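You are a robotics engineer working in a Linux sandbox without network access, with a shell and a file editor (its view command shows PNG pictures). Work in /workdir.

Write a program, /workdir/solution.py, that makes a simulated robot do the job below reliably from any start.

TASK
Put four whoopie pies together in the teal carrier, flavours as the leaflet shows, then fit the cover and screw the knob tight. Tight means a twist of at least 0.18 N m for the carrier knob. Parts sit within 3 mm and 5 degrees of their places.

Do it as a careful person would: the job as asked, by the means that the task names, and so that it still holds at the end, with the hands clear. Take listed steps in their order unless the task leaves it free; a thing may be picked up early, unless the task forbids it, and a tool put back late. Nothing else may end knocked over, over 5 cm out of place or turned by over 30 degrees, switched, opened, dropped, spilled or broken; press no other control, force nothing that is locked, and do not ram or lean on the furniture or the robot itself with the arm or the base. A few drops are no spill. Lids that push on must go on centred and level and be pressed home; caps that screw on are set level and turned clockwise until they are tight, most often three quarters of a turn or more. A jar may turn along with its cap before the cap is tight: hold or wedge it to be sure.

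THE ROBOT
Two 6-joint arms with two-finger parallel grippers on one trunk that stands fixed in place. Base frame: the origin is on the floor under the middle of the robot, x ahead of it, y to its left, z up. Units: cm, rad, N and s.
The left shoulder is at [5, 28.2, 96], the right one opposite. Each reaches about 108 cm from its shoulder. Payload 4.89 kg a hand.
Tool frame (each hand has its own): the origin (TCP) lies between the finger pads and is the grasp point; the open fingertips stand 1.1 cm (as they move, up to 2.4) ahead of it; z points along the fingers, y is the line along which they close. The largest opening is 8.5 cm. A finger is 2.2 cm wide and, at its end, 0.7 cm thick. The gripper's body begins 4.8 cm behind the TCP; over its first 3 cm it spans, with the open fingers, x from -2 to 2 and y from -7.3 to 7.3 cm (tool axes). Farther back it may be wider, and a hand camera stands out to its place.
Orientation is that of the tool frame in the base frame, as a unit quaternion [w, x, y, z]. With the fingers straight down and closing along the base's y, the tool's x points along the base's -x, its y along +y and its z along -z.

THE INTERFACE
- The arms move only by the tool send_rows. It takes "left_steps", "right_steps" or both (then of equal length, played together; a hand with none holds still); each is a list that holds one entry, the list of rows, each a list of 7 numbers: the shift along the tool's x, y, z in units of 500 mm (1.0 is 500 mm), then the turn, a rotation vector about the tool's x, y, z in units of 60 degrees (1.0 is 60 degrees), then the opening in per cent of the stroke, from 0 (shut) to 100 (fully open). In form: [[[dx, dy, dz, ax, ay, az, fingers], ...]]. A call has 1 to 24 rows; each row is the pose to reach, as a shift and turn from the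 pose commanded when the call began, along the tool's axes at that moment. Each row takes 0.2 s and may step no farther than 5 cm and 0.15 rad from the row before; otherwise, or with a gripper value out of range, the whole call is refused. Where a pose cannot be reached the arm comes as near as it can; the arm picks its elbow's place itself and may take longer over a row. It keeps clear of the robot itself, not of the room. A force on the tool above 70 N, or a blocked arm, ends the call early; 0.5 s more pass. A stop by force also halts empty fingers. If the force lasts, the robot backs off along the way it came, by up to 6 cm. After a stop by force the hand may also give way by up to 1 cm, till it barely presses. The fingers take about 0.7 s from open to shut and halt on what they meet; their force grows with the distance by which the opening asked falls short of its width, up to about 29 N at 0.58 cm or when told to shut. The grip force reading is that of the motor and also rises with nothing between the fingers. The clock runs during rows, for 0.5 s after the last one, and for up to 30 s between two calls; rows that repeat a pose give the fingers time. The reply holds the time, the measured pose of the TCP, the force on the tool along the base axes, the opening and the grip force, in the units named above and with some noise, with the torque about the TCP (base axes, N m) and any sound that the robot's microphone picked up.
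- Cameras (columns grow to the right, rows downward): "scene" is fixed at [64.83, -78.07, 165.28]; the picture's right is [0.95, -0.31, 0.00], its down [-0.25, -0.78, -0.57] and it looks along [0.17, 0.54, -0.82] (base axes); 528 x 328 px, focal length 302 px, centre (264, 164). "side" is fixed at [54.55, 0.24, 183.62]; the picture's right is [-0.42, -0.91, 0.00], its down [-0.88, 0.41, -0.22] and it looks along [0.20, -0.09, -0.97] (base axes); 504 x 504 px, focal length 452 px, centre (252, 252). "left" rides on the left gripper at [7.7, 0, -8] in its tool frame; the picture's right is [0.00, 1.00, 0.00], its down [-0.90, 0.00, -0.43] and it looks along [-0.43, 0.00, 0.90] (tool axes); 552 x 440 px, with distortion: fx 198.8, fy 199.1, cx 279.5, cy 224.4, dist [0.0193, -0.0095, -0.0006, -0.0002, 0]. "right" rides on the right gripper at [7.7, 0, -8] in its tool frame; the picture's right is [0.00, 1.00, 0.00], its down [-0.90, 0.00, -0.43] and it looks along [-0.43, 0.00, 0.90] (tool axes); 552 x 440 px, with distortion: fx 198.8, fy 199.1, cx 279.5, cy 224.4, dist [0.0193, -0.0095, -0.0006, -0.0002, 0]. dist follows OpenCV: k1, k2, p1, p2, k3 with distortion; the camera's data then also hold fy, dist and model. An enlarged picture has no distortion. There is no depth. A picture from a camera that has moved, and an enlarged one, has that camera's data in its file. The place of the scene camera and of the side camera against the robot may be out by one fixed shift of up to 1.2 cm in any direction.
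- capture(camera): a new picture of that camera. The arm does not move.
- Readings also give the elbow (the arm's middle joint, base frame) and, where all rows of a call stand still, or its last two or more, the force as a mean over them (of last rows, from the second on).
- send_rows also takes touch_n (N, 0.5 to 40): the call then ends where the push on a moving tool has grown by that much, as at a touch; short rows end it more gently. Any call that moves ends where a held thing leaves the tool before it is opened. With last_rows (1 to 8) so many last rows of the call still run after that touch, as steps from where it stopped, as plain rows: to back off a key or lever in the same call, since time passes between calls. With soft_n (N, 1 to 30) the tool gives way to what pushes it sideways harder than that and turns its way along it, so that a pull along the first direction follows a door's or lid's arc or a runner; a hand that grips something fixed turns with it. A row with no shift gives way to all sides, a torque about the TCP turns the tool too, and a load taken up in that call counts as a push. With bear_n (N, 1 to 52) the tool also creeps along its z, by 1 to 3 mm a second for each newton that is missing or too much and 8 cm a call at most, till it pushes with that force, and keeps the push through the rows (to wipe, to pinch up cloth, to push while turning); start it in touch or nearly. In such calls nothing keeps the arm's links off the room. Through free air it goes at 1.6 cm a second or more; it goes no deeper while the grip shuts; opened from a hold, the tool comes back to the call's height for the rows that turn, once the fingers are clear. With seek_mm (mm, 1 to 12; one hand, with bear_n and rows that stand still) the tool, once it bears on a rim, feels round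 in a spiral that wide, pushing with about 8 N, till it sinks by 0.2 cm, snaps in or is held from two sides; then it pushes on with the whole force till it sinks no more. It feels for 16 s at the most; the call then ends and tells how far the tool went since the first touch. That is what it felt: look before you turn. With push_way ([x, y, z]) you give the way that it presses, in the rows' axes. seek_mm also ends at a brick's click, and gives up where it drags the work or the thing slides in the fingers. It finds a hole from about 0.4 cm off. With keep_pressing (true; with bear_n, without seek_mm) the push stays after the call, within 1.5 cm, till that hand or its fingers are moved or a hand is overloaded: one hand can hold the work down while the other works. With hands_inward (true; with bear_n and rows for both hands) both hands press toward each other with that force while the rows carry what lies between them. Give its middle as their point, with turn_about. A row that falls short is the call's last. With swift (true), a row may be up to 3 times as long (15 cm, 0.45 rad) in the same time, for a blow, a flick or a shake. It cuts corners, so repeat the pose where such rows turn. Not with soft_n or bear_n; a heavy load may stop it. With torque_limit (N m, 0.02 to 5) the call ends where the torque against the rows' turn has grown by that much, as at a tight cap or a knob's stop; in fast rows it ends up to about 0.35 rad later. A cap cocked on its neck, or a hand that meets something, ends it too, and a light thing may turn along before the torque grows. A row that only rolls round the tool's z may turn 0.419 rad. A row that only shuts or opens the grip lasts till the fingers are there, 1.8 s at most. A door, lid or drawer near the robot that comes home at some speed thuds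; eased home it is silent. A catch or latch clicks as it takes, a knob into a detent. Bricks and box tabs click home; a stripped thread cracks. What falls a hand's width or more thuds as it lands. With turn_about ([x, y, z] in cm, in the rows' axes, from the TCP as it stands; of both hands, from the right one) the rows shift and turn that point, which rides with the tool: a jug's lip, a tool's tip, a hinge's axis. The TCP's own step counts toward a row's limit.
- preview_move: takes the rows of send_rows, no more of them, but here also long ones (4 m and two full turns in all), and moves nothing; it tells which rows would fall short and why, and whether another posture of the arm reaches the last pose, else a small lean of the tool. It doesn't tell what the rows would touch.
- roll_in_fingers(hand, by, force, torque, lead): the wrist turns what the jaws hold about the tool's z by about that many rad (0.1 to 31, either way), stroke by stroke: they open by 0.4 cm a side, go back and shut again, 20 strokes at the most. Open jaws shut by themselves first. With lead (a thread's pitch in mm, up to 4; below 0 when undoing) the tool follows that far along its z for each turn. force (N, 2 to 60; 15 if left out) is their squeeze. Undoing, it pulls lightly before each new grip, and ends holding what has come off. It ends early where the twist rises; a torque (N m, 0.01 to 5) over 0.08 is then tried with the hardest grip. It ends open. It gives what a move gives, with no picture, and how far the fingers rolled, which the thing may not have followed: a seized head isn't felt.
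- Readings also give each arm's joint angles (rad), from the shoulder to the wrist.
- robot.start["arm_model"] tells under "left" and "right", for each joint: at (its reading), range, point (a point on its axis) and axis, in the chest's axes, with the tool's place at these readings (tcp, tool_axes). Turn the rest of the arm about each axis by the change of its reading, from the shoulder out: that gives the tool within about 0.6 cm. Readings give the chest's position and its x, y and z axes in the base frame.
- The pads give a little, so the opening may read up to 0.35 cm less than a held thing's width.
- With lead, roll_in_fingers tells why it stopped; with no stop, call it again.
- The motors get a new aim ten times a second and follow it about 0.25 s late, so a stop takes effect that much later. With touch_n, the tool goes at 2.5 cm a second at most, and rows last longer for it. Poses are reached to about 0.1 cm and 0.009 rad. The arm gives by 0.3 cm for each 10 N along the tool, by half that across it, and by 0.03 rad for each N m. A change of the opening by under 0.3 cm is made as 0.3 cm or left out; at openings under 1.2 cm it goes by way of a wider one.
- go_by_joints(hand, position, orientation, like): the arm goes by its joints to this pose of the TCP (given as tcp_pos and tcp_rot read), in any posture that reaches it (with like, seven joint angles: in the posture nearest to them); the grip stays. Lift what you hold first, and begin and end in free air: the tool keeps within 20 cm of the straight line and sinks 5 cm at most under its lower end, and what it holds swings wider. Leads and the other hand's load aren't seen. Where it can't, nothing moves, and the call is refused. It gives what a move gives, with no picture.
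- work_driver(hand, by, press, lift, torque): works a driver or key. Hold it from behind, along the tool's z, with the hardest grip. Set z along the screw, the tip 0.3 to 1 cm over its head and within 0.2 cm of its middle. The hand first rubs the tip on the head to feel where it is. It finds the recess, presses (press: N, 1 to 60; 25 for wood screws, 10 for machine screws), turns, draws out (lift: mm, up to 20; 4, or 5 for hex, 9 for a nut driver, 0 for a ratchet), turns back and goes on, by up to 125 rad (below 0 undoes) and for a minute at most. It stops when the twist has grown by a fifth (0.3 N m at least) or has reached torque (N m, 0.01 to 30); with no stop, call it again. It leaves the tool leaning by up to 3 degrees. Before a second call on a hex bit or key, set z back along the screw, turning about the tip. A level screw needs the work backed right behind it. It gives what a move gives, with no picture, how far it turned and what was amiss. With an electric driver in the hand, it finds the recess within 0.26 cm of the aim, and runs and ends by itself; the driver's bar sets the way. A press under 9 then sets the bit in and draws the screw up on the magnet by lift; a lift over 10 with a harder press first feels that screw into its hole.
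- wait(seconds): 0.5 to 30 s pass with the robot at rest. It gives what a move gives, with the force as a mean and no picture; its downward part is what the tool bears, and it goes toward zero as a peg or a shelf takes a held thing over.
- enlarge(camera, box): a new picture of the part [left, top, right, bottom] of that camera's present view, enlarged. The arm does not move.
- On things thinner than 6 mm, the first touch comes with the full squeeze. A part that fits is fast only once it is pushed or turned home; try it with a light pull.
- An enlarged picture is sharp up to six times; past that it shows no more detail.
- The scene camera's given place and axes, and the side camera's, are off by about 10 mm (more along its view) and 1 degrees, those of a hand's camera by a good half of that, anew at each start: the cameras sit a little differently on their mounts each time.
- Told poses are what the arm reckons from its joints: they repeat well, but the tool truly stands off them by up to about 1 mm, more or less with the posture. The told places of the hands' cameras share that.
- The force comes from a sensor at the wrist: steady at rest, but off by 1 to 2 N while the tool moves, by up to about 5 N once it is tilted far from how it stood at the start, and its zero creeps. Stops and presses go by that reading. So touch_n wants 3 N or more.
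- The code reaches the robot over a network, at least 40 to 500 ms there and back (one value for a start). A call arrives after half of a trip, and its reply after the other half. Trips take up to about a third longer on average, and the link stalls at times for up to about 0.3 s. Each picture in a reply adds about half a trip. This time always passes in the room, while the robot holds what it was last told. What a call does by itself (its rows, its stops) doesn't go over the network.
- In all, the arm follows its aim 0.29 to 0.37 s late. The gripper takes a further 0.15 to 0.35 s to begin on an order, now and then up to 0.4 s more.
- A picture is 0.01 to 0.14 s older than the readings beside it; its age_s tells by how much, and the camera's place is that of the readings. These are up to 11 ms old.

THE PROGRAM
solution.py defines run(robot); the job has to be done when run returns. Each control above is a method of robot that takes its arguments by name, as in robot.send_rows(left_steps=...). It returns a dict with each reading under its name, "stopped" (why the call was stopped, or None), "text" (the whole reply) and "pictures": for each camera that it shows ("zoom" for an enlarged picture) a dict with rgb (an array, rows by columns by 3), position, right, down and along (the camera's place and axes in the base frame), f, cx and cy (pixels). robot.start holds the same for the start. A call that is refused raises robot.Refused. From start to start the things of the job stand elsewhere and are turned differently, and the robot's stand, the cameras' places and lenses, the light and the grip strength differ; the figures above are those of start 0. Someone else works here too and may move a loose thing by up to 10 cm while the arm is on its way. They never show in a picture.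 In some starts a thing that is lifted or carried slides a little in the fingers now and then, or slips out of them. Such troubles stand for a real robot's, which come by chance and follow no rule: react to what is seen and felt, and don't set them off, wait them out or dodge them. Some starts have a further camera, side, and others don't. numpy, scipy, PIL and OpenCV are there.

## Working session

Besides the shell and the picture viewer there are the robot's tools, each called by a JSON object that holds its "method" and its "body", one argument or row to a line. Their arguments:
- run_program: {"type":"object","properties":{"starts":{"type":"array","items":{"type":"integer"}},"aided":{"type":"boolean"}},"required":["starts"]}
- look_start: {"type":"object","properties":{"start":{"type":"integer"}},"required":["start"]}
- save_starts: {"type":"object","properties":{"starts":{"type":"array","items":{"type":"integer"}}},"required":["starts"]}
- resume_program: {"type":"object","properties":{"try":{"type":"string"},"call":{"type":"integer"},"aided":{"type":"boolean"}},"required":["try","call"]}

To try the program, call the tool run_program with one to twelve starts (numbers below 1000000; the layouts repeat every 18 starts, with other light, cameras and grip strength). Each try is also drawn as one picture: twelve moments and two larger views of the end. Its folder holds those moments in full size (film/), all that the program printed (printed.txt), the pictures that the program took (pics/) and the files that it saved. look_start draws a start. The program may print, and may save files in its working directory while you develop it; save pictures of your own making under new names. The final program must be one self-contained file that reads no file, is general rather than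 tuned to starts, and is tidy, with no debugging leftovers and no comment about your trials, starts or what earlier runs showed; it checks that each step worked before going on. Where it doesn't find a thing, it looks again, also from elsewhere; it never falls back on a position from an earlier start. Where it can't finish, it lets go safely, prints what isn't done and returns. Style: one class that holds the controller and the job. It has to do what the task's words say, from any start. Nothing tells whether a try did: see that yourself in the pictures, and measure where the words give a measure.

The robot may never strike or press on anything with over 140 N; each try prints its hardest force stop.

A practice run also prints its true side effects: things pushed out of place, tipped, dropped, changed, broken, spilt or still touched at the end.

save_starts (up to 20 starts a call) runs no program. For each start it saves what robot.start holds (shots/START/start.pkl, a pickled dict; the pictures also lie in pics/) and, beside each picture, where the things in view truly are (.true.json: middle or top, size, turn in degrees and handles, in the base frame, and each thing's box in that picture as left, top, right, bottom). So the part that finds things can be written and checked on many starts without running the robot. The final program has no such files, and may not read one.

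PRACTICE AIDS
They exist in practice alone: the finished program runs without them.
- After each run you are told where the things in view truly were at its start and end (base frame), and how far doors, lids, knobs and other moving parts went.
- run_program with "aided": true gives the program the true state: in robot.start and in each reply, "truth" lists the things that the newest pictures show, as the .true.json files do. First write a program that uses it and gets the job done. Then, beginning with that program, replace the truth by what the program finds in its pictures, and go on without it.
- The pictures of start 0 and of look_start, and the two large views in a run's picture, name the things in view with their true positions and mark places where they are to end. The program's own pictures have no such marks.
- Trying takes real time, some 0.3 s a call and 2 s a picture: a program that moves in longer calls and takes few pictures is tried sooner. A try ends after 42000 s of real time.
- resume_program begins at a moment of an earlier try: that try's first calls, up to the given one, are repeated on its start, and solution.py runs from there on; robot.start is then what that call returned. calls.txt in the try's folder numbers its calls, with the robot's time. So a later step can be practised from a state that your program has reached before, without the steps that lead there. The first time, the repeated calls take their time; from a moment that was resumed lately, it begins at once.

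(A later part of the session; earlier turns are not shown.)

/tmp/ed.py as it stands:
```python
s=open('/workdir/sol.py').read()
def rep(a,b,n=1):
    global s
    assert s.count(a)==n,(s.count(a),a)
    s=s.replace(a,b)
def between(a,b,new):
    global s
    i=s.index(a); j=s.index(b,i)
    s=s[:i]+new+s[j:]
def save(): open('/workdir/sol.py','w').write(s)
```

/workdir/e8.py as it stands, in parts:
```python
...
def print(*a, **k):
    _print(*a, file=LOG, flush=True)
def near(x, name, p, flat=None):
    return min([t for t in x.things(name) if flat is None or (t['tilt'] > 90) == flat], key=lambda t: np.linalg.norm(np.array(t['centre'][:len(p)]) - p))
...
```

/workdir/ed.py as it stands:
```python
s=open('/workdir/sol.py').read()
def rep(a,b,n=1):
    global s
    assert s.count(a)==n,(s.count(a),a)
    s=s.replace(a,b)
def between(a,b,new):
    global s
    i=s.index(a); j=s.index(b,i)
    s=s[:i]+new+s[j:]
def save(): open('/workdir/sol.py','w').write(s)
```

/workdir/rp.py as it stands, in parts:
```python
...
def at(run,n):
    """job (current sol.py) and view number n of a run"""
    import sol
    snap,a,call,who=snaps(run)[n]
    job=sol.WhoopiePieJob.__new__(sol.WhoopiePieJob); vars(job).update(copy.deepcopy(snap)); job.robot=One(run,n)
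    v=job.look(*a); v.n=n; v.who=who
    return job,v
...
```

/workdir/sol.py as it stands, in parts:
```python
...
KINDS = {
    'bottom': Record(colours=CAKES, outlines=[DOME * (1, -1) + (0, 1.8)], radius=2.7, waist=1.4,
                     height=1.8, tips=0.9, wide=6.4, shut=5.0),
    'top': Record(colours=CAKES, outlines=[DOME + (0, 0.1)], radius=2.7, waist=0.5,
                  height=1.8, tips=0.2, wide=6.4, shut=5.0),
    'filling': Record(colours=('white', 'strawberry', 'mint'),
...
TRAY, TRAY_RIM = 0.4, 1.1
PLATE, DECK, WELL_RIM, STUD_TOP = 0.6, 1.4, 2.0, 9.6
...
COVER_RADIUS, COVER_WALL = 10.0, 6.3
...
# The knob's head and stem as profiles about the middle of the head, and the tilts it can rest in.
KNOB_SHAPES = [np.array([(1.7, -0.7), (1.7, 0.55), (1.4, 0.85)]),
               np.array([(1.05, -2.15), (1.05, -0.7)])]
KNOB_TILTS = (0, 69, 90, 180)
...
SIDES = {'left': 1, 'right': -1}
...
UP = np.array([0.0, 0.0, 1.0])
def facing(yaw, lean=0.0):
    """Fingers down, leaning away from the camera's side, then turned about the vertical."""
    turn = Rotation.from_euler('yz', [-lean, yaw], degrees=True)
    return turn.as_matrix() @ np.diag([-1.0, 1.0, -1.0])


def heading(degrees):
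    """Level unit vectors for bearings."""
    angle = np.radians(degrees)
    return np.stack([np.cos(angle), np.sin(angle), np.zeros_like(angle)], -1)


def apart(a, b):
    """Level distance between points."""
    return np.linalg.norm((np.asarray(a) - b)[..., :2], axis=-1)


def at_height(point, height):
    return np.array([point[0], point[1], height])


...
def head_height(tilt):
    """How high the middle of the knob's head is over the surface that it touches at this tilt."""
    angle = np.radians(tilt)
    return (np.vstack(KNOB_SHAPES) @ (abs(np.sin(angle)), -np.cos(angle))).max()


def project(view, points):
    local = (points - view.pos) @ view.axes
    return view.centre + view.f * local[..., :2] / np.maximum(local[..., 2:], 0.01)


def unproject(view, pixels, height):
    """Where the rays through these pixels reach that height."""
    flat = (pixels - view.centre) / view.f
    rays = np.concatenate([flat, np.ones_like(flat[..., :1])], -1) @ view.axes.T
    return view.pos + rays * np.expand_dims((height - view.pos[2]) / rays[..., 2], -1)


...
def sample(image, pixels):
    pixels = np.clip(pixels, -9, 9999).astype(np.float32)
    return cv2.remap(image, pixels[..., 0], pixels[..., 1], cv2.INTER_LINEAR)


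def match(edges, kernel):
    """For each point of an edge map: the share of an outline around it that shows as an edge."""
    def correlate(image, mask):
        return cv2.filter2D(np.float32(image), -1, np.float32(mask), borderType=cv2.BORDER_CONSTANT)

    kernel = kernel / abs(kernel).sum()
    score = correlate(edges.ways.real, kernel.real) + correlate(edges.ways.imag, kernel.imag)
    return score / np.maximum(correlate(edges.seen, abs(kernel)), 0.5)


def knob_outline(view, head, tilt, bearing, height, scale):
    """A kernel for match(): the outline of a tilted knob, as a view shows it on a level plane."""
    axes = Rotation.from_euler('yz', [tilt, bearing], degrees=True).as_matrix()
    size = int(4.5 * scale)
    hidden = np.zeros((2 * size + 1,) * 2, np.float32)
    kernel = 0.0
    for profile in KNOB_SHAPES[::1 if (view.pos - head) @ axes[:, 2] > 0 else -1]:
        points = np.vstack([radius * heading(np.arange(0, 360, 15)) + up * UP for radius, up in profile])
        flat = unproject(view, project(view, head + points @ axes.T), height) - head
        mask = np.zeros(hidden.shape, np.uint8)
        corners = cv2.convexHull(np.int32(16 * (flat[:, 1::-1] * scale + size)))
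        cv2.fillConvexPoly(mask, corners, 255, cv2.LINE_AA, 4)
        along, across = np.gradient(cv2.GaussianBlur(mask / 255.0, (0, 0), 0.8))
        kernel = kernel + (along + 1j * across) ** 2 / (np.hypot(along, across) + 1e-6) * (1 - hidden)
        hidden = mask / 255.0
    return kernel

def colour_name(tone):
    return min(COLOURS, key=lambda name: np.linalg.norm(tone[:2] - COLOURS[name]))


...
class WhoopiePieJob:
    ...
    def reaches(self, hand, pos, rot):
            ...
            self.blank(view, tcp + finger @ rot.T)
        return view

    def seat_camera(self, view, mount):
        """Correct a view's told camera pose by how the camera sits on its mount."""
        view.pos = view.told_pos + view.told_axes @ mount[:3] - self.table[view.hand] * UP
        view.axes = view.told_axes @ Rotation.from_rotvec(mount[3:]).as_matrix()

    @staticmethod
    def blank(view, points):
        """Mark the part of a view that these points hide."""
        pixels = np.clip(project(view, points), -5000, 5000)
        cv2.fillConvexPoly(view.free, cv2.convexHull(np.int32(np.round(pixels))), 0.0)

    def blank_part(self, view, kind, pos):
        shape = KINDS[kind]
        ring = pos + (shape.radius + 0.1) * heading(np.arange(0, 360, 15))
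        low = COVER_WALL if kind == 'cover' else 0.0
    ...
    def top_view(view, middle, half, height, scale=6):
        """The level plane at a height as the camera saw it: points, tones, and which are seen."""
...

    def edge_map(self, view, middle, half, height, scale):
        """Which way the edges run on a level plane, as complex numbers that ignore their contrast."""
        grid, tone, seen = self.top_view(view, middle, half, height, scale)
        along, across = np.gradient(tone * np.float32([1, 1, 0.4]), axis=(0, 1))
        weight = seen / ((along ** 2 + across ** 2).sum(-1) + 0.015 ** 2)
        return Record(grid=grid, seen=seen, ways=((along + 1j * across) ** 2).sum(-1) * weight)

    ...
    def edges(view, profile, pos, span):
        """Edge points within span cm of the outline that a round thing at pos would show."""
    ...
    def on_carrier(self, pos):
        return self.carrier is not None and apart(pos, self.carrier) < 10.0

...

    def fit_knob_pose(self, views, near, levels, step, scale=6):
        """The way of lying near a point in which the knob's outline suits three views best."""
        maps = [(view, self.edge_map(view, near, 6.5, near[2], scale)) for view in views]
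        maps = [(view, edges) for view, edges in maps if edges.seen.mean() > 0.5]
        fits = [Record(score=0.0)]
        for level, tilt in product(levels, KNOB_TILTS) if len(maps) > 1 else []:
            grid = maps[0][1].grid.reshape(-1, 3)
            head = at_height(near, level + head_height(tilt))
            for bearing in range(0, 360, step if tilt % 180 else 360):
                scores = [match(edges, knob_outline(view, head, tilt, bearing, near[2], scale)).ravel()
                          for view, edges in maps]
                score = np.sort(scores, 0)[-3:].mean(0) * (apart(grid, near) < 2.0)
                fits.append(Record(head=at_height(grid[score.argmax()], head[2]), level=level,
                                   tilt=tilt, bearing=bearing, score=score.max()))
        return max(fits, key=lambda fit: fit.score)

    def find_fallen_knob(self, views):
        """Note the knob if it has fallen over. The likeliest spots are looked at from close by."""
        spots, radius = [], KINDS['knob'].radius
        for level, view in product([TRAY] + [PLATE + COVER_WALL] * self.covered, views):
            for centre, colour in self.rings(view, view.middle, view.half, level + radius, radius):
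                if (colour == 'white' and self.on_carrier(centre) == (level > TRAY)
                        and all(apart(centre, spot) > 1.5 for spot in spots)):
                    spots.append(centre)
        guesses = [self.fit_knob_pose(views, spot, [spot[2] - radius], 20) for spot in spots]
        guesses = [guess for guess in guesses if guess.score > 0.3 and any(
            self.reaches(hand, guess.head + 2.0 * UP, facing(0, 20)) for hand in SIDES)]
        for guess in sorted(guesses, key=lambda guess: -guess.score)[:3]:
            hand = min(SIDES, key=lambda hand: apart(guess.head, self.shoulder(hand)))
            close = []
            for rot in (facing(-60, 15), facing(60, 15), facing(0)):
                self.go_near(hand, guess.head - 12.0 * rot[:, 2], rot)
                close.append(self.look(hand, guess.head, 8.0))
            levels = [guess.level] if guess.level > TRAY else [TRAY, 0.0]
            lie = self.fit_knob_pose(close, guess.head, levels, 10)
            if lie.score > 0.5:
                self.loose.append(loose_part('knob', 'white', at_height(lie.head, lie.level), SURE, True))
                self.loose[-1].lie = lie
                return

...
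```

```bash
cd /workdir && cut -c1-200 runs/031_start68/log.txt | head -120
```

```text
survey 0 knob white t 950.20
 inspect t 950.20
  sight_carrier -> view1 = <carrier teal [77.18, -14.45, 0.05] q=0.91 s=0.77> d [-0.03, -0.0, 0.05]
 inspect -> = True
 find_fallen_knob t 978.80
    knob_pose 20 view7 <h=[101.87, -7.33, 2.55] l=0.40 t=0 b=0 s=0.54>
    knob_pose 20 view7 <h=[83.7, 23.34, 2.24] l=0.40 t=69 b=260 s=0.52>
    knob_pose 20 view7 <h=[83.8, 23.53, 2.24] l=0.40 t=69 b=260 s=0.49>
    knob_pose 20 view7 <h=[101.96, -7.34, 2.55] l=0.40 t=0 b=0 s=0.55>
    knob_pose 20 view7 <h=[99.77, -15.56, 2.1] l=0.40 t=90 b=140 s=0.44>
    knob_pose 10 view10 <h=[83.54, 23.51, 2.24] l=0.40 t=69 b=250 s=0.55>
survey -> = None <knob white [83.54, 23.51, 0.4] t=2> {'right': np.float32(0.08605327), 'left': np.float32(0.14087743)} [77.18, -14.45, 0.0]
right_knob <knob white [83.54, 23.51, 0.4] t=2> t 999.20
 find_relay_spot -> <knob white [83.54, 23.51, 0.4] t=2> knob = [66.33, 12.42, 0.4]
 plan_righting -> <knob white [83.54, 23.51, 0.4] t=2> [66.33, 12.42, 0.4] = [<h=left y=70 l=25>, <h=left y=-90 l=-45>, 1]
      ! call 35 t 1039.20 stopped in row 8 (left hand): the force on the tool changed by as much as was asked; the c  [66.35, 11.24, 77.63] gap 3.33 14.50 F [3.20, -0.40, 1.90] T [-0.13, 0.26, 0.35] 
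      ~ move left [66.33, 11.31, 3.32] None False calls 1 off [0.02, -0.07, 0.35] yaw-90 lean-45 lower
 release -> = <knob white [66.34, 12.35, 0.35] t=2>
KNOB [66.40, 12.20, 75.90] tilt 0 yaw 169.00
recover t 1044.90
survey 0 knob white t 1044.90
 inspect t 1044.90
  sight_carrier -> view12 = <carrier teal [77.21, -14.45, 0.08] q=0.90 s=0.76> d [0.03, 0.0, 0.08]
 inspect -> = True
survey -> = None <knob white [66.23, 12.31, 0.4] t=1> {'right': np.float32(0.08605327), 'left': np.float32(0.14087743)} [77.21, -14.45, 0.0]
pick right <knob white [66.23, 12.31, 0.4] t=1> knob 0 t 1074.80
 sight_part -> right <knob white [66.39, 12.26, 0.4] t=2> knob 13.00 = view19
 sight_part -> right <knob white [66.46, 12.26, 0.4] t=2> knob 5.00 = view20
pick -> = True [-0.01, -0.0, 3.94] 3.33 15.90 yaw-0 lean-0
      ! call 70 t 1113.50  thud [72.00, 14.05, 90.13] gap 6.04 0.00 F [-0.40, 0.10, 1.00] T [-0.01, 0.03, -0.03] 
DROP 0 [72, 14, 12]
KNOB [70.80, 31.30, 76.10] tilt 90 yaw -64.00
recover t 1118.80
survey 0 knob white t 1118.80
 inspect t 1118.80
  sight_carrier -> view21 = <carrier teal [77.22, -14.44, 0.05] q=0.90 s=0.76> d [0.01, 0.01, 0.05]
 inspect -> = True
 find_fallen_knob t 1145.30
    knob_pose 20 view27 <h=[101.95, -7.44, 2.55] l=0.40 t=0 b=0 s=0.54>
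    knob_pose 20 view27 <h=[98.28, -20.67, 2.24] l=0.40 t=69 b=220 s=0.41>
    knob_pose 20 view27 <h=[98.45, -17.0, 2.24] l=0.40 t=69 b=120 s=0.54>
    knob_pose 20 view27 <h=[101.76, -7.24, 2.55] l=0.40 t=0 b=0 s=0.54>
    knob_pose 10 view30 <h=[98.45, -17.17, 2.24] l=0.40 t=69 b=110 s=0.28>
    knob_pose 10 view33 <h=[98.28, -20.34, 1.25] l=0.40 t=180 b=0 s=0.39>
    knob_pose 10 view36 <h=[98.33, -20.21, 1.25] l=0.40 t=180 b=0 s=0.38>
survey -> = None  {'right': np.float32(0.08605327), 'left': np.float32(0.14087743)} [77.22, -14.44, 0.0]
survey 1 knob white t 1197.00
 inspect t 1197.00
  sight_carrier -> view37 = <carrier teal [77.22, -14.4, 0.05] q=0.91 s=0.74> d [-0.0, 0.04, 0.05]
 inspect -> = True
 find_fallen_knob t 1225.90
    knob_pose 20 view43 <h=[70.64, 31.4, 2.55] l=0.40 t=0 b=0 s=0.41>
    knob_pose 20 view43 <h=[70.37, -14.53, 9.05] l=6.90 t=0 b=0 s=0.62>
    knob_pose 10 view46 <h=[70.7, -14.53, 8.74] l=6.90 t=69 b=280 s=0.25>
    knob_pose 10 view49 <h=[71.31, 31.73, 2.1] l=0.40 t=90 b=30 s=0.36>
    knob_pose 10 view52 <h=[79.67, -11.36, 8.6] l=6.90 t=90 b=100 s=0.26>
survey -> = None  {'right': np.float32(0.08605327), 'left': np.float32(0.14087743)} [77.22, -14.4, 0.0]
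survey 2 knob white t 1287.40
 inspect t 1287.40
  sight_carrier -> view53 = <carrier teal [77.18, -14.43, 0.05] q=0.90 s=0.76> d [-0.03, -0.02, 0.05]
 inspect -> = True
 find_fallen_knob t 1317.90
    knob_pose 20 view59 <h=[101.97, -25.36, 2.1] l=0.40 t=90 b=100 s=0.41>
    knob_pose 20 view59 <h=[100.47, -35.19, 2.24] l=0.40 t=69 b=100 s=0.41>
    knob_pose 20 view59 <h=[98.47, -20.52, 2.24] l=0.40 t=69 b=240 s=0.51>
    knob_pose 20 view59 <h=[105.3, -28.02, 2.24] l=0.40 t=69 b=180 s=0.40>
    knob_pose 20 view59 <h=[105.27, -35.54, 2.1] l=0.40 t=90 b=240 s=0.52>
    knob_pose 20 view59 <h=[100.27, -35.04, 2.24] l=0.40 t=69 b=100 s=0.44>
    knob_pose 20 view59 <h=[105.77, -38.88, 2.24] l=0.40 t=69 b=120 s=0.44>
    knob_pose 10 view62 <h=[98.3, -20.36, 1.25] l=0.40 t=180 b=0 s=0.38>
    knob_pose 10 view65 <h=[99.27, -35.71, 2.55] l=0.40 t=0 b=0 s=0.34>
    knob_pose 10 view68 <h=[99.3, -35.69, 2.55] l=0.40 t=0 b=0 s=0.33>
survey -> = None  {'right': np.float32(0.08605327), 'left': np.float32(0.14087743)} [77.18, -14.43, 0.0]
Traceback (most recent call last):
  File "solution.py", line 1588, in run
    job.fetch('knob', 'white', goal)
    ~~~~~~~~~^^^^^^^^^^^^^^^^^^^^^^^
  File "solution.py", line 1236, in fetch
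    part = self.choose(kind, colour)
  File "solution.py", line 1219, in choose
    raise RuntimeError(f'no {colour} {kind} can be found')
RuntimeError: no white knob can be found

END t 1371.40 calls 184 pics 68
```

```bash
cd /workdir && cat > e.py <<'EOF'
exec(open('/workdir/ed.py').read())
rep("""KNOB_SHAPES = [np.array([(1.7, -0.7), (1.7, 0.55), (1.4, 0.85)]),
               np.array([(1.05, -2.15), (1.05, -0.7)])]""","""KNOB_SHAPES = [np.array([(1.3, -0.85), (1.68, -0.45), (1.68, 0.5), (1.35, 0.85)]),
               np.array([(1.05, -2.15), (1.05, -0.85)])]""")
between("def match(edges, kernel):","def colour_name(tone):",'''def correlate(image, mask):
    return cv2.filter2D(np.float32(image), -1, np.float32(mask), borderType=cv2.BORDER_CONSTANT)


def knob_outline(view, head, tilt, bearing, height):
    """Points about the head, and their normals, on a tilted knob's outline as a view casts it on a
    level plane. Both are complex numbers, x + iy."""
    axes = Rotation.from_euler('yz', [tilt, bearing], degrees=True).as_matrix()
    outline, front = [], None
    for profile in KNOB_SHAPES[::1 if (view.pos - head) @ axes[:, 2] > 0 else -1]:
        body = np.vstack([radius * heading(np.arange(0, 360, 15)) + up * UP for radius, up in profile])
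        flat = unproject(view, project(view, head + body @ axes.T), height) - head
        hull = cv2.convexHull(np.float32(flat[:, :2]))
        corners = np.vstack([hull[:, 0], hull[0]]) @ (1, 1j)
        lengths = np.r_[0, np.cumsum(abs(np.diff(corners)))]
        points = np.interp(np.arange(0, lengths[-1], 0.25), lengths, corners)
        outline += [(point, 1j * way) for point, way in zip(points, np.roll(points, -1) - np.roll(points, 1))
                    if front is None or cv2.pointPolygonTest(front, (point.real, point.imag), False) < 0]
        front = hull
    return np.transpose(outline)


''')
between("    def edge_map(self, view","    @staticmethod\n    def edges(",'''    def edge_map(self, view, middle, half, height, scale, faint=0.015):
        """Which way the edges run on a level plane, as complex numbers that ignore their contrast."""
        grid, tone, seen = self.top_view(view, middle, half, height, scale)
        along, across = np.gradient(tone * np.float32([1, 1, 0.4]), axis=(0, 1))
        weight = seen / ((along ** 2 + across ** 2).sum(-1) + faint ** 2)
        return grid, ((along + 1j * across) ** 2).sum(-1) * weight, seen

    def ring_scores(self, view, middle, half, height, radius, scale=6):
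        """For each point of a level plane: the share of a ring around it that shows as an edge."""
        grid, ways, seen = self.edge_map(view, middle, half + radius, height, scale)
        ticks = np.arange(-int((radius + 0.6) * scale), int((radius + 0.6) * scale) + 1) / scale
        spokes = ticks[:, None] + 1j * ticks
        ring = np.exp(-0.5 * ((abs(spokes) - radius) / 0.2) ** 2)
        kernel = ring / ring.sum() * np.exp(2j * np.angle(spokes))
        score = correlate(ways.real, kernel.real) + correlate(ways.imag, kernel.imag)
        return grid, score / np.maximum(correlate(seen, abs(kernel)), 0.5)

    def rings(self, view, middle, half, height, radius, least=0.38):
        """Centres and colours of the rings of this size in a view, the clearest first."""
        grid, score = self.ring_scores(view, middle, half, height, radius)
        peaks = (score == cv2.dilate(score, np.ones((13, 13)))) & (score > least)
        found = []
        for centre in grid[peaks][np.argsort(-score[peaks])][:30]:
            inside = centre + max(0.7 * radius, radius - 1.0) * heading(np.arange(0, 360, 10))
            pixels = project(view, inside[None])
            tones = sample(view.tone, pixels)[sample(view.free, pixels) > 0.99]
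            if len(tones) > 8:
                found.append((centre, colour_name(np.median(tones, 0))))
        return found

''')
between("    def fit_knob_pose(self","    def find_fallen_knob(",'''    def fit_knob_pose(self, views, near, levels, step, scale=10, bins=12):
        """The way of lying near a point in which the knob's outline suits three views best."""
        maps = []
        for view in views:
            grid, ways, seen = self.edge_map(view, near, 6.5, near[2], scale, faint=0.008)
            if seen.mean() > 0.5:
                shares = [np.maximum((ways * np.exp(-2j * np.pi * k / bins)).real, 0) for k in range(bins)]
                shares = [cv2.dilate(np.float32(share ** 2), np.ones((3, 3))) for share in shares]
                maps.append((view, np.array([cv2.GaussianBlur(share, (0, 0), 0.7) for share in shares])))
        rows, columns = np.nonzero(apart(grid, near) < 1.6)
        fits = [Record(score=0.0)]
        for level, tilt in product(levels, KNOB_TILTS) if len(maps) > 1 else []:
            head = at_height(near, level + head_height(tilt))
            for bearing in range(0, 360, step if tilt % 180 else 360):
                scores = []
                for view, shares in maps:
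                    points, normals = knob_outline(view, head, tilt, bearing, near[2])[:, :, None]
                    ways = np.int32(np.round(np.angle(normals) / np.pi * bins)) % bins
                    down, right = np.int32(np.round(np.clip([points.real, points.imag], -4.7, 4.7) * scale))
                    scores.append(shares[ways, rows + down, columns + right].mean(0))
                score = np.sort(scores, 0)[-3:].mean(0)
                fits.append(Record(head=at_height(grid[rows, columns][score.argmax()], head[2]), level=level,
                                   tilt=tilt, bearing=bearing, score=score.max()))
        return max(fits, key=lambda fit: fit.score)

''')
save()
EOF
python3 e.py && cat > q.py <<'EOF'
from rp import *
import sol,time
from sol import *
run='031_start68'
sets={'true69':((8,9,10),[83.6,23.5,2.2],.4),'true90':((47,48,49),[71.3,31.6,2.1],.4),'f1':((28,29,30),[98.45,-17,2.2],.4),'f3':((44,45,46),[70.4,-14.5,8.6],6.9),
   'far69':((5,6,7),[83.6,23.5,2.1],.4),'far90':((25,26,27),[71.3,31.6,2.1],.4),'far90b':((41,42,43),[71.3,31.6,2.1],.4),'farf':((38,39,40),[70.4,-14.5,8.6],6.9)}
job=at(run,8)[0]
for k,(ns,p,l) in sets.items():
    V=[at(run,n)[1] for n in ns]; t=time.time()
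    f=job.fit_knob_pose(V,np.array(p),[l],10 if 'far' not in k else 20); print(k,round(f.score,2),f.tilt,f.bearing,f.head.round(1),round(time.time()-t,2))
for ns,p in (((2,3,4,5,6,7),[83.6,23.5,2.1]),((22,23,24,25,26,27),[71.3,31.6,2.1]),((38,39,40,41,42,43),[71.3,31.6,2.1]),((54,55,56,57,58,59),[71.3,31.6,2.1])):
  for n in ns:
    job,v=at(run,n); out=[]
    for r in (1.7,1.4):
        g,sc=job.ring_scores(v,np.array(p),3,2.1,r); m=apart(g,p)<1.5
        R=job.rings(v,v.middle,38,2.1,r,.25)
        out.append('r%.1f %.2f rank %s of %d white %d'%(r,sc[m].max(),[(i,c) for i,(q,c) in enumerate(R) if apart(q,p)<1.5],len(R),sum(c=='white' for q,c in R)))
    print(n,out)
EOF
python3 q.py
```

```text
true69 0.8 69 250 [83.6 23.5  2.2] 0.2
true90 0.69 90 30 [71.3 31.8  2.1] 0.17
f1 0.51 180 0 [ 98.5 -17.1   1.2] 0.19
f3 0.45 0 0 [ 70.6 -14.9   9. ] 0.19
far69 0.62 69 260 [83.6 23.4  2.2] 0.1
far90 0.6 90 20 [71.3 31.6  2.1] 0.1
far90b 0.59 90 20 [71.3 31.6  2.1] 0.07
farf 0.37 90 100 [ 70.2 -14.2   8.6] 0.1
2 ["r1.7 0.53 rank [(6, 'white')] of 28 white 16", "r1.4 0.43 rank [(5, 'white')] of 27 white 15"]
3 ['r1.7 0.00 rank [] of 29 white 14', 'r1.4 0.00 rank [] of 27 white 13']
4 ['r1.7 0.00 rank [] of 28 white 17', 'r1.4 0.00 rank [] of 29 white 18']
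5 ['r1.7 0.32 rank [] of 13 white 13', 'r1.4 0.29 rank [] of 11 white 11']
6 ["r1.7 0.41 rank [(4, 'white')] of 21 white 19", "r1.4 0.42 rank [(2, 'white')] of 19 white 16"]
7 ["r1.7 0.55 rank [(3, 'white')] of 29 white 20", "r1.4 0.55 rank [(3, 'white')] of 30 white 18"]
22 ['r1.7 0.00 rank [] of 29 white 15', 'r1.4 0.00 rank [] of 29 white 15']
23 ['r1.7 0.00 rank [] of 27 white 14', 'r1.4 0.00 rank [] of 28 white 13']
24 ['r1.7 0.00 rank [] of 29 white 15', 'r1.4 0.00 rank [] of 28 white 16']
25 ["r1.7 0.36 rank [(0, 'white'), (1, 'white')] of 9 white 9", "r1.4 0.37 rank [(0, 'white'), (1, 'white')] of 10 white 10"]
26 ["r1.7 0.42 rank [(4, 'white')] of 19 white 16", "r1.4 0.28 rank [(14, 'white')] of 21 white 17"]
27 ["r1.7 0.37 rank [(9, 'white')] of 28 white 17", 'r1.4 0.24 rank [] of 28 white 16']
38 ['r1.7 0.00 rank [] of 19 white 13', 'r1.4 0.00 rank [] of 24 white 17']
39 ['r1.7 0.00 rank [] of 20 white 16', 'r1.4 0.00 rank [] of 18 white 13']
40 ['r1.7 0.00 rank [] of 30 white 17', 'r1.4 0.00 rank [] of 30 white 15']
41 ["r1.7 0.39 rank [(0, 'white')] of 16 white 14", "r1.4 0.26 rank [(13, 'white')] of 14 white 13"]
42 ["r1.7 0.35 rank [(3, 'white')] of 20 white 17", "r1.4 0.28 rank [(10, 'white')] of 21 white 16"]
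43 ['r1.7 0.00 rank [] of 22 white 17', 'r1.4 0.00 rank [] of 26 white 18']
54 ['r1.7 0.00 rank [] of 30 white 14', 'r1.4 0.00 rank [] of 30 white 15']
55 ['r1.7 0.00 rank [] of 29 white 14', 'r1.4 0.00 rank [] of 29 white 9']
56 ['r1.7 0.00 rank [] of 18 white 15', 'r1.4 0.00 rank [] of 21 white 16']
57 ["r1.7 0.57 rank [(0, 'white')] of 14 white 14", 'r1.4 0.56 rank [] of 15 white 15']
58 ["r1.7 0.38 rank [(0, 'white'), (1, 'white')] of 17 white 17", "r1.4 0.30 rank [(4, 'white')] of 15 white 15"]
59 ["r1.7 0.37 rank [(5, 'white')] of 20 white 17", "r1.4 0.27 rank [(14, 'white'), (15, 'white')] of 20 white 17"]
```

```bash
cd /workdir && cat > e.py <<'EOF'
exec(open('/workdir/ed.py').read())
between("        spots, radius = [], KINDS['knob'].radius","            hand = min(SIDES, key=lambda hand: apart(guess.head",'''        spots, radius = [], KINDS['knob'].radius
        for level, view in product([TRAY] + [PLATE + COVER_WALL] * self.covered, views):
            for centre, colour in self.rings(view, view.middle, view.half, level + radius, radius, 0.28):
                if (colour == 'white' and self.on_carrier(centre) == (level > TRAY)
                        and any(self.reaches(hand, centre, facing(0)) for hand in SIDES)
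                        and all(apart(centre, spot) > 1.0 for spot in spots)):
                    spots.append(centre)
        guesses = [self.fit_knob_pose(views, spot, [spot[2] - radius], 20) for spot in spots]
        guesses = [guess for guess in guesses if guess.score > 0.45]
        for guess in sorted(guesses, key=lambda guess: -guess.score)[:3]:
''')
rep("            if lie.score > 0.5:","            if lie.score > 0.58:")
save()
EOF
python3 e.py && cat > q.py <<'EOF'
from rp import *
import sol,time
from sol import *
run='031_start68'
for ns in ((2,3,4,5,6,7),(22,23,24,25,26,27),(38,39,40,41,42,43),(54,55,56,57,58,59),(13,14,15,16,17,18)):
    V=[at(run,n)[1] for n in ns]; job=at(run,ns[-1])[0]
    for v in V: v.half=38.
    G=[]; f=job.fit_knob_pose
    job.fit_knob_pose=lambda *a:(G.append(f(*a)),G[-1])[1]
    def stop(*a): raise StopIteration
    job.go_near=stop; t=time.time()
    try: job.find_fallen_knob(V)
    except StopIteration: pass
    print(ns[0],len(G),round(time.time()-t,1),[(round(float(g.score),2),g.tilt,g.bearing,g.head.round(1).tolist()) for g in sorted(G,key=lambda g:-g.score)[:5]])
print([ (y,max(x for x in range(60,120) if any(job.reaches(h,np.array([x,y,2.1]),facing(0)) for h in SIDES))) for y in range(-50,51,10)])
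EOF
python3 q.py
```

```text
2 39 4.5 [(0.67, 69, 260, [83.6, 23.4, 2.2]), (0.44, 0, 0, [83.5, 24.0, 2.6]), (0.43, 90, 320, [78.8, -15.2, 8.6]), (0.43, 90, 320, [78.7, -15.1, 8.6]), (0.41, 0, 0, [71.7, -13.7, 9.0])]
22 37 4.2 [(0.6, 90, 20, [71.3, 31.6, 2.1]), (0.6, 90, 20, [71.2, 31.5, 2.1]), (0.42, 90, 320, [78.8, -15.1, 8.6]), (0.41, 0, 0, [71.6, -13.7, 9.0]), (0.39, 69, 280, [79.6, -20.9, 8.7])]
38 45 4.5 [(0.59, 90, 20, [71.4, 31.6, 2.1]), (0.44, 0, 0, [70.7, -15.4, 9.0]), (0.44, 69, 160, [78.6, -18.3, 8.7]), (0.43, 69, 200, [78.6, -9.8, 8.7]), (0.42, 69, 160, [78.6, -18.3, 8.7])]
54 26 2.7 [(0.65, 90, 20, [71.2, 31.7, 2.1]), (0.51, 90, 20, [71.2, 31.7, 2.1]), (0.45, 69, 80, [74.3, -17.5, 8.7]), (0.42, 69, 240, [81.6, -20.6, 8.7]), (0.42, 69, 80, [81.2, -19.6, 8.7])]
13 35 4.2 [(0.85, 0, 0, [66.3, 12.2, 2.6]), (0.78, 0, 0, [66.3, 12.4, 2.6]), (0.42, 0, 0, [71.6, -13.7, 9.0]), (0.42, 90, 320, [78.7, -15.1, 8.6]), (0.4, 69, 280, [79.7, -20.9, 8.7])]
[(-50, 96), (-40, 97), (-30, 96), (-20, 94), (-10, 91), (0, 86), (10, 91), (20, 94), (30, 96), (40, 97), (50, 96)]
```

```bash
cd /workdir && sed -i 's/any(self.reaches(hand, centre, facing(0)) for hand in SIDES)/any(self.reaches(hand, centre, facing(0, 8)) for hand in SIDES)/' sol.py && cat sol.py dev.py exp_knob.py > solution.py && cat >> solution.py <<'EOF'
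SEED = 1
PLACES = [(72,14,12),(76,10,12),(70,8,6),(73,1,12),(74,-10,12),(77.2,-14.4,12),(72,12,12),(64,-3,8)]
EOF
python3 -c "import ast;ast.parse(open('solution.py').read())"
```

```text
(no output)
```

{"method": "resume_program", "body": {
  "try": "030_start68",
  "call": 476,
  "aided": true
}}

```text
start 68: the program ran to its end; ended at 3907 s after 1358 calls; force stops 0; side effects: none; picture: runs/032_start68/film.png
truly, at the start (base frame, cm): pie carrier middle [77.2, -14.5, 78.8], turned -87.0 degrees; chocolate cake cap middle [74.6, 10.5, 75.3], turned 169.0 degrees; marshmallow filling middle [82.1, -31.6, 75.0], turned -89.0 degrees; chocolate cake cap middle [76.1, 18.9, 75.3], turned -101.0 degrees; red velvet cake cap middle [66.1, 12.1, 75.3], turned -151.0 degrees; marshmallow filling middle [65.5, -39.9, 75.0], turned -89.0 degrees; red velvet cake cap middle [84.6, 17.3, 75.3], turned -31.0 degrees; chocolate cake cap middle [77.7, 27.4, 75.3], turned -111.0 degrees; mint filling middle [65.3, -31.9, 75.0], turned -89.0 degrees; chocolate cake cap middle [69.3, 29.0, 75.3], turned 39.0 degrees; vanilla cake cap middle [67.7, 20.5, 75.3], turned -71.0 degrees; strawberry filling middle [73.6, -31.8, 75.0], turned -89.0 degrees; vanilla cake cap middle [83.0, 8.9, 75.3], turned 109.0 degrees; carrier cover middle [79.3, -48.0, 78.3], turned -89.0 degrees; carrier knob middle [86.2, 25.8, 75.9], turned -101.0 degrees; cake tray middle [76.1, 18.9, 74.5], turned -101.0 degrees
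truly, at the end (base frame, cm): pie carrier middle [77.2, -14.5, 78.8], turned -87.0 degrees; chocolate cake cap middle [81.6, -18.6, 76.3], turned 168.0 degrees; marshmallow filling middle [72.8, -10.4, 77.8], turned -134.0 degrees; chocolate cake cap middle [81.6, -18.6, 79.4], turned -145.0 degrees; red velvet cake cap middle [73.1, -18.9, 76.3], turned -151.0 degrees; marshmallow filling middle [73.2, -18.8, 77.8], turned -90.0 degrees; red velvet cake cap middle [73.1, -18.9, 79.4], turned -19.0 degrees; chocolate cake cap middle [72.7, -10.4, 76.3], turned -108.0 degrees; mint filling middle [81.5, -18.6, 77.8], turned -85.0 degrees; chocolate cake cap middle [72.8, -10.3, 79.4], turned 11.0 degrees; vanilla cake cap middle [81.3, -10.0, 76.3], turned -71.0 degrees; strawberry filling middle [81.4, -10.0, 77.8], turned -54.0 degrees; vanilla cake cap middle [81.4, -10.1, 79.4], turned 118.0 degrees; carrier cover middle [77.3, -14.5, 78.5], turned -89.0 degrees; carrier knob middle [76.7, -0.6, 75.5], turned 148.0 degrees; cake tray middle [76.2, 18.9, 74.5], turned -101.0 degrees
CRASH  File "solution.py", line 1397, in fit_knob
    self.fetch('knob', 'white', goal)
    ~~~~~~~~~~^^^^^^^^^^^^^^^^^^^^^^^
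  File "solution.py", line 1266, in fetch
    raise RuntimeError(f'the {colour} {kind} cannot be brought to its place')
RuntimeError: the white knob cannot be brought to its place
```

```bash
cd /workdir && grep -v "sight_carrier\|inspect\|knob_pose 20\|sight_part" runs/032_start68/log.txt | sed "s/{'right.*//" | cut -c1-190 | head -150
```

```text
survey 0 knob white t 950.20
 find_fallen_knob t 978.70
    knob_pose 10 view10 <h=[83.53, 23.54, 2.15] l=0.40 t=69 b=250 s=0.80>
survey -> = None <knob white [83.53, 23.54, 0.4] t=2> 
right_knob <knob white [83.53, 23.54, 0.4] t=2> t 997.60
 find_relay_spot -> <knob white [83.53, 23.54, 0.4] t=2> knob = [66.33, 12.42, 0.4]
 plan_righting -> <knob white [83.53, 23.54, 0.4] t=2> [66.33, 12.42, 0.4] = [<h=left y=70 l=25>, <h=left y=-90 l=-45>, 1]
      ! call 34 t 1035.50 stopped in row 8 (left hand): the force on the tool changed by as much as was asked; the c  [66.33, 11.33, 77.57] gap 3.40 16.00 F [2.70, -0.20, 2.10] T [-0.14, 0.2
      ~ move left [66.32, 11.29, 3.27] None False calls 1 off [0.01, 0.04, 0.34] yaw-90 lean-45 lower
 release -> = <knob white [66.34, 12.46, 0.34] t=2>
KNOB [66.40, 12.40, 75.90] tilt 0 yaw 176.00
recover t 1041.30
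survey 0 knob white t 1041.30
 find_fallen_knob t 1071.20
    knob_pose 10 view21 <h=[66.35, 12.52, 2.55] l=0.40 t=0 b=0 s=0.85>
survey -> = None <knob white [66.35, 12.52, 0.4] t=2> 
right_knob <knob white [66.35, 12.52, 0.4] t=2> t 1089.90
 find_relay_spot -> <knob white [66.35, 12.52, 0.4] t=2> knob = [73.58, 10.92, 0.4]
 plan_righting -> <knob white [66.35, 12.52, 0.4] t=2> [73.58, 10.92, 0.4] = [<h=left y=0 l=0>, <h=left y=-90 l=0>, 0]
      ! call 71 t 1123.30 stopped in row 8 (left hand): the force on the tool changed by as much as was asked; the c  [73.59, 10.89, 78.06] gap 3.40 15.80 F [0.50, 0.10, 1.50] T [-0.04, 0.05
      ~ move left [73.56, 10.91, 3.81] None False calls 1 off [0.03, -0.02, 0.29] yaw-90 lean0 lower
 release -> = <knob white [73.61, 10.9, 0.29] t=2>
KNOB [73.60, 10.90, 75.90] tilt 0 yaw 85.00
recover t 1129.00
survey 0 knob white t 1129.00
survey -> = None <knob white [73.49, 10.97, 0.4] t=1> 
pick right <knob white [73.49, 10.97, 0.4] t=1> knob 0 t 1162.20
pick -> = True [-0.01, 0.0, 4.06] 3.37 15.30 yaw-0 lean-0
      ! call 107 t 1199.80  thud [71.97, 13.98, 90.15] gap 5.97 0.00 F [0.30, 0.20, 1.50] T [-0.03, 0.15, -0.03] 
DROP 0 [72, 14, 12]
KNOB [73.60, 19.90, 75.90] tilt 67 yaw -36.00
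recover t 1205.10
survey 0 knob white t 1205.10
 find_fallen_knob t 1234.50
    knob_pose 10 view41 <h=[72.98, 19.88, 2.15] l=0.40 t=69 b=190 s=0.76>
survey -> = None <knob white [72.98, 19.88, 0.4] t=2> 
right_knob <knob white [72.98, 19.88, 0.4] t=2> t 1252.80
 find_relay_spot -> <knob white [72.98, 19.88, 0.4] t=2> knob = [66.33, 12.42, 0.4]
 plan_righting -> <knob white [72.98, 19.88, 0.4] t=2> [66.33, 12.42, 0.4] = [<h=left y=10 l=25>, <h=left y=-90 l=-45>, 1]
      ! call 145 t 1289.30 stopped in row 8 (left hand): the force on the tool changed by as much as was asked; the c  [66.33, 11.23, 77.65] gap 3.37 15.60 F [2.70, -0.30, 2.60] T [-0.19, 0.
      ~ move left [66.33, 11.25, 3.31] None False calls 1 off [-0.0, -0.02, 0.38] yaw-90 lean-45 lower
 release -> = <knob white [66.31, 12.4, 0.38] t=2>
KNOB [66.40, 12.50, 75.90] tilt 0 yaw -109.00
recover t 1295.00
survey 0 knob white t 1295.00
survey -> = None <knob white [66.2, 12.55, 0.4] t=1> 
pick right <knob white [66.2, 12.55, 0.4] t=1> knob 0 t 1325.00
pick -> = True [0.01, 0.0, 3.99] 3.33 15.80 yaw-0 lean-0
      ! call 179 t 1362.80  thud [76.05, 10.00, 90.11] gap 6.04 0.00 F [0.20, 0.20, 1.20] T [-0.04, 0.14, -0.04] 
DROP 1 [76, 10, 12]
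KNOB [82.50, 5.00, 76.30] tilt 161 yaw -129.00
recover t 1368.00
survey 0 knob white t 1368.00
      ~ move left [76.0, 26.0, 29.0] yaw-0 lean-0 True calls 3 off [0.01, -0.02, -0.02] yaw-0 lean0 travel
 find_fallen_knob t 1398.70
    knob_pose 10 view61 <h=[82.22, 5.13, 2.55] l=0.40 t=0 b=0 s=0.70>
survey -> = None <knob white [82.22, 5.13, 0.4] t=2> 
right_knob <knob white [82.22, 5.13, 0.4] t=2> t 1417.50
 find_relay_spot -> <knob white [82.22, 5.13, 0.4] t=2> knob = [66.33, 12.42, 0.4]
 plan_righting -> <knob white [82.22, 5.13, 0.4] t=2> [66.33, 12.42, 0.4] = [<h=left y=0 l=0>, <h=left y=-90 l=0>, 0]
      ! call 217 t 1452.50 stopped in row 9 (left hand): the force on the tool changed by as much as was asked; the c  [66.34, 12.41, 78.08] gap 3.17 15.90 F [0.40, -0.10, 0.90] T [0.06, 0.0
      ~ move left [66.32, 12.42, 3.8] None False calls 1 off [0.02, -0.01, 0.32] yaw-90 lean0 lower
 release -> = <knob white [66.35, 12.4, 0.32] t=2>
KNOB [66.20, 12.30, 75.90] tilt 180 yaw 137.00
recover t 1458.20
survey 0 knob white t 1458.20
survey -> = None <knob white [66.11, 12.34, 0.0] t=1> 
pick right <knob white [66.11, 12.34, 0.0] t=1> knob 0 t 1492.70
pick -> = False
recover t 1514.60
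 survey 0 knob white t 1517.50
 survey -> = None <knob white [66.08, 12.35, 0.0] t=1> 
pick right <knob white [66.08, 12.35, 0.0] t=1> knob 0 t 1542.40
      ~ move right [66.08, 12.35, 16.05] yaw-0 lean-0 True calls 3 off [0.04, 0.03, -0.01] yaw0 lean0 travel
  squeezes -> right = False
 sight_load -> view81 = False
pick -> = False
recover t 1583.20
 survey 0 knob white t 1585.40
 survey -> = None <knob white [66.07, 12.34, 0.0] t=1> 
pick right <knob white [66.07, 12.34, 0.0] t=1> knob 0 t 1611.90
  squeezes -> right = False
 sight_load -> view91 = False
pick -> = False
recover t 1650.80
 survey 0 knob white t 1653.00
 survey -> = None <knob white [66.0, 12.37, 0.0] t=1> 
pick right <knob white [66.0, 12.37, 0.0] t=1> knob 0 t 1684.60
pick -> = False
recover t 1703.30
 survey 0 knob white t 1706.10
 survey -> = None <knob white [66.02, 12.38, 0.0] t=1> 
pick right <knob white [66.02, 12.38, 0.0] t=1> knob 0 t 1733.20
pick -> = False
recover t 1752.10
 survey 0 knob white t 1755.20
  find_fallen_knob t 1785.00
    knob_pose 10 view119 <h=[66.01, 12.49, 1.25] l=0.40 t=180 b=0 s=0.82>
 survey -> = None <knob white [66.01, 12.49, 0.4] t=2> 
right_knob <knob white [66.01, 12.49, 0.4] t=2> t 1806.00
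 find_relay_spot -> <knob white [66.01, 12.49, 0.4] t=2> knob = [72.83, 11.17, 0.4]
 plan_righting -> <knob white [66.01, 12.49, 0.4] t=2> [72.83, 11.17, 0.4] = [<h=left y=0 l=-45>, <h=left y=-90 l=35>, 100]
      ! call 410 t 1841.80 stopped in row 9 (left hand): the force on the tool changed by as much as was asked; the c  [72.90, 12.69, 77.49] gap 3.27 15.40 F [-1.50, 0.60, 0.80] T [-0.02, -0
      ~ move left [72.84, 12.64, 3.2] None False calls 1 off [0.06, 0.05, 0.33] yaw-90 lean35 lower
 release -> = <knob white [72.89, 11.21, 0.33] t=2>
KNOB [72.30, 13.10, 75.90] tilt 67 yaw -16.00
recover t 1847.60
survey 0 knob white t 1847.60
 find_fallen_knob t 1881.80
    knob_pose 10 view130 <h=[72.22, 12.66, 2.15] l=0.40 t=69 b=260 s=0.83>
survey -> = None <knob white [72.22, 12.66, 0.4] t=2> 
right_knob <knob white [72.22, 12.66, 0.4] t=2> t 1901.00
 find_relay_spot -> <knob white [72.22, 12.66, 0.4] t=2> knob = [65.58, 12.17, 0.4]
 plan_righting -> <knob white [72.22, 12.66, 0.4] t=2> [65.58, 12.17, 0.4] = [<h=left y=80 l=25>, <h=left y=-90 l=-45>, 1]
      ! call 450 t 1938.50 stopped in row 9 (left hand): the force on the tool changed by as much as was asked; the c  [65.58, 10.98, 77.56] gap 3.37 15.20 F [1.60, 1.10, 1.80] T [-0.25, 0.0
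      ~ move left [65.58, 10.98, 3.24] None False calls 1 off [-0.0, 0.0, 0.37] yaw-90 lean-45 lower
 release -> = <knob white [65.58, 12.17, 0.37] t=2>
KNOB [65.60, 12.30, 75.90] tilt 0 yaw 160.00
recover t 1944.20
survey 0 knob white t 1944.20
 find_fallen_knob t 1974.50
    knob_pose 10 view141 <h=[65.56, 12.29, 2.55] l=0.40 t=0 b=0 s=0.84>
survey -> = None <knob white [65.56, 12.29, 0.4] t=2> 
right_knob <knob white [65.56, 12.29, 0.4] t=2> t 1994.40
 find_relay_spot -> <knob white [65.56, 12.29, 0.4] t=2> knob = [72.58, 11.17, 0.4]
 plan_righting -> <knob white [65.56, 12.29, 0.4] t=2> [72.58, 11.17, 0.4] = [<h=left y=0 l=0>, <h=left y=-90 l=0>, 0]
      ! call 487 t 2027.60 stopped in row 8 (left hand): the force on the tool changed by as much as was asked; the c  [72.58, 11.10, 78.17] gap 3.33 15.30 F [-0.80, 0.80, 1.40] T [-0.10, -0
      ~ move left [72.58, 11.11, 3.82] None False calls 1 off [-0.0, -0.01, 0.39] yaw-90 lean-0 lower
 release -> = <knob white [72.57, 11.16, 0.39] t=2>
KNOB [72.60, 11.10, 75.90] tilt 0 yaw 71.00
recover t 2033.30
survey 0 knob white t 2033.30
survey -> = None <knob white [72.49, 11.2, 0.4] t=1> 
pick right <knob white [72.49, 11.2, 0.4] t=1> knob 0 t 2069.80
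pick -> = True [-0.03, -0.0, 3.98] 3.33 17.80 yaw-0 lean-0
DROP 2 [70, 8, 6]
KNOB [70.00, 7.90, 75.90] tilt 0 yaw 69.00
recover t 2111.90
survey 0 knob white t 2114.30
survey -> = None <knob white [69.87, 7.97, 0.4] t=1> 
pick right <knob white [69.87, 7.97, 0.4] t=1> knob 0 t 2141.60
pick -> = True [-0.0, 0.0, 3.91] 3.37 18.10 yaw-0 lean-0
      ! call 560 t 2180.20  thud [73.00, 1.03, 90.16] gap 6.04 0.00 F [0.90, -0.80, 1.30] T [0.15, 0.18, -0.05] 
DROP 3 [73, 1, 12]
KNOB [79.20, 1.20, 75.50] tilt 180 yaw 70.00
recover t 2185.40
survey 0 knob white t 2185.40
 find_fallen_knob t 2213.10
    knob_pose 10 view170 <h=[79.0, 1.29, 1.25] l=0.40 t=180 b=0 s=0.73>
survey -> = None <knob white [79.0, 1.29, 0.4] t=2> 
```

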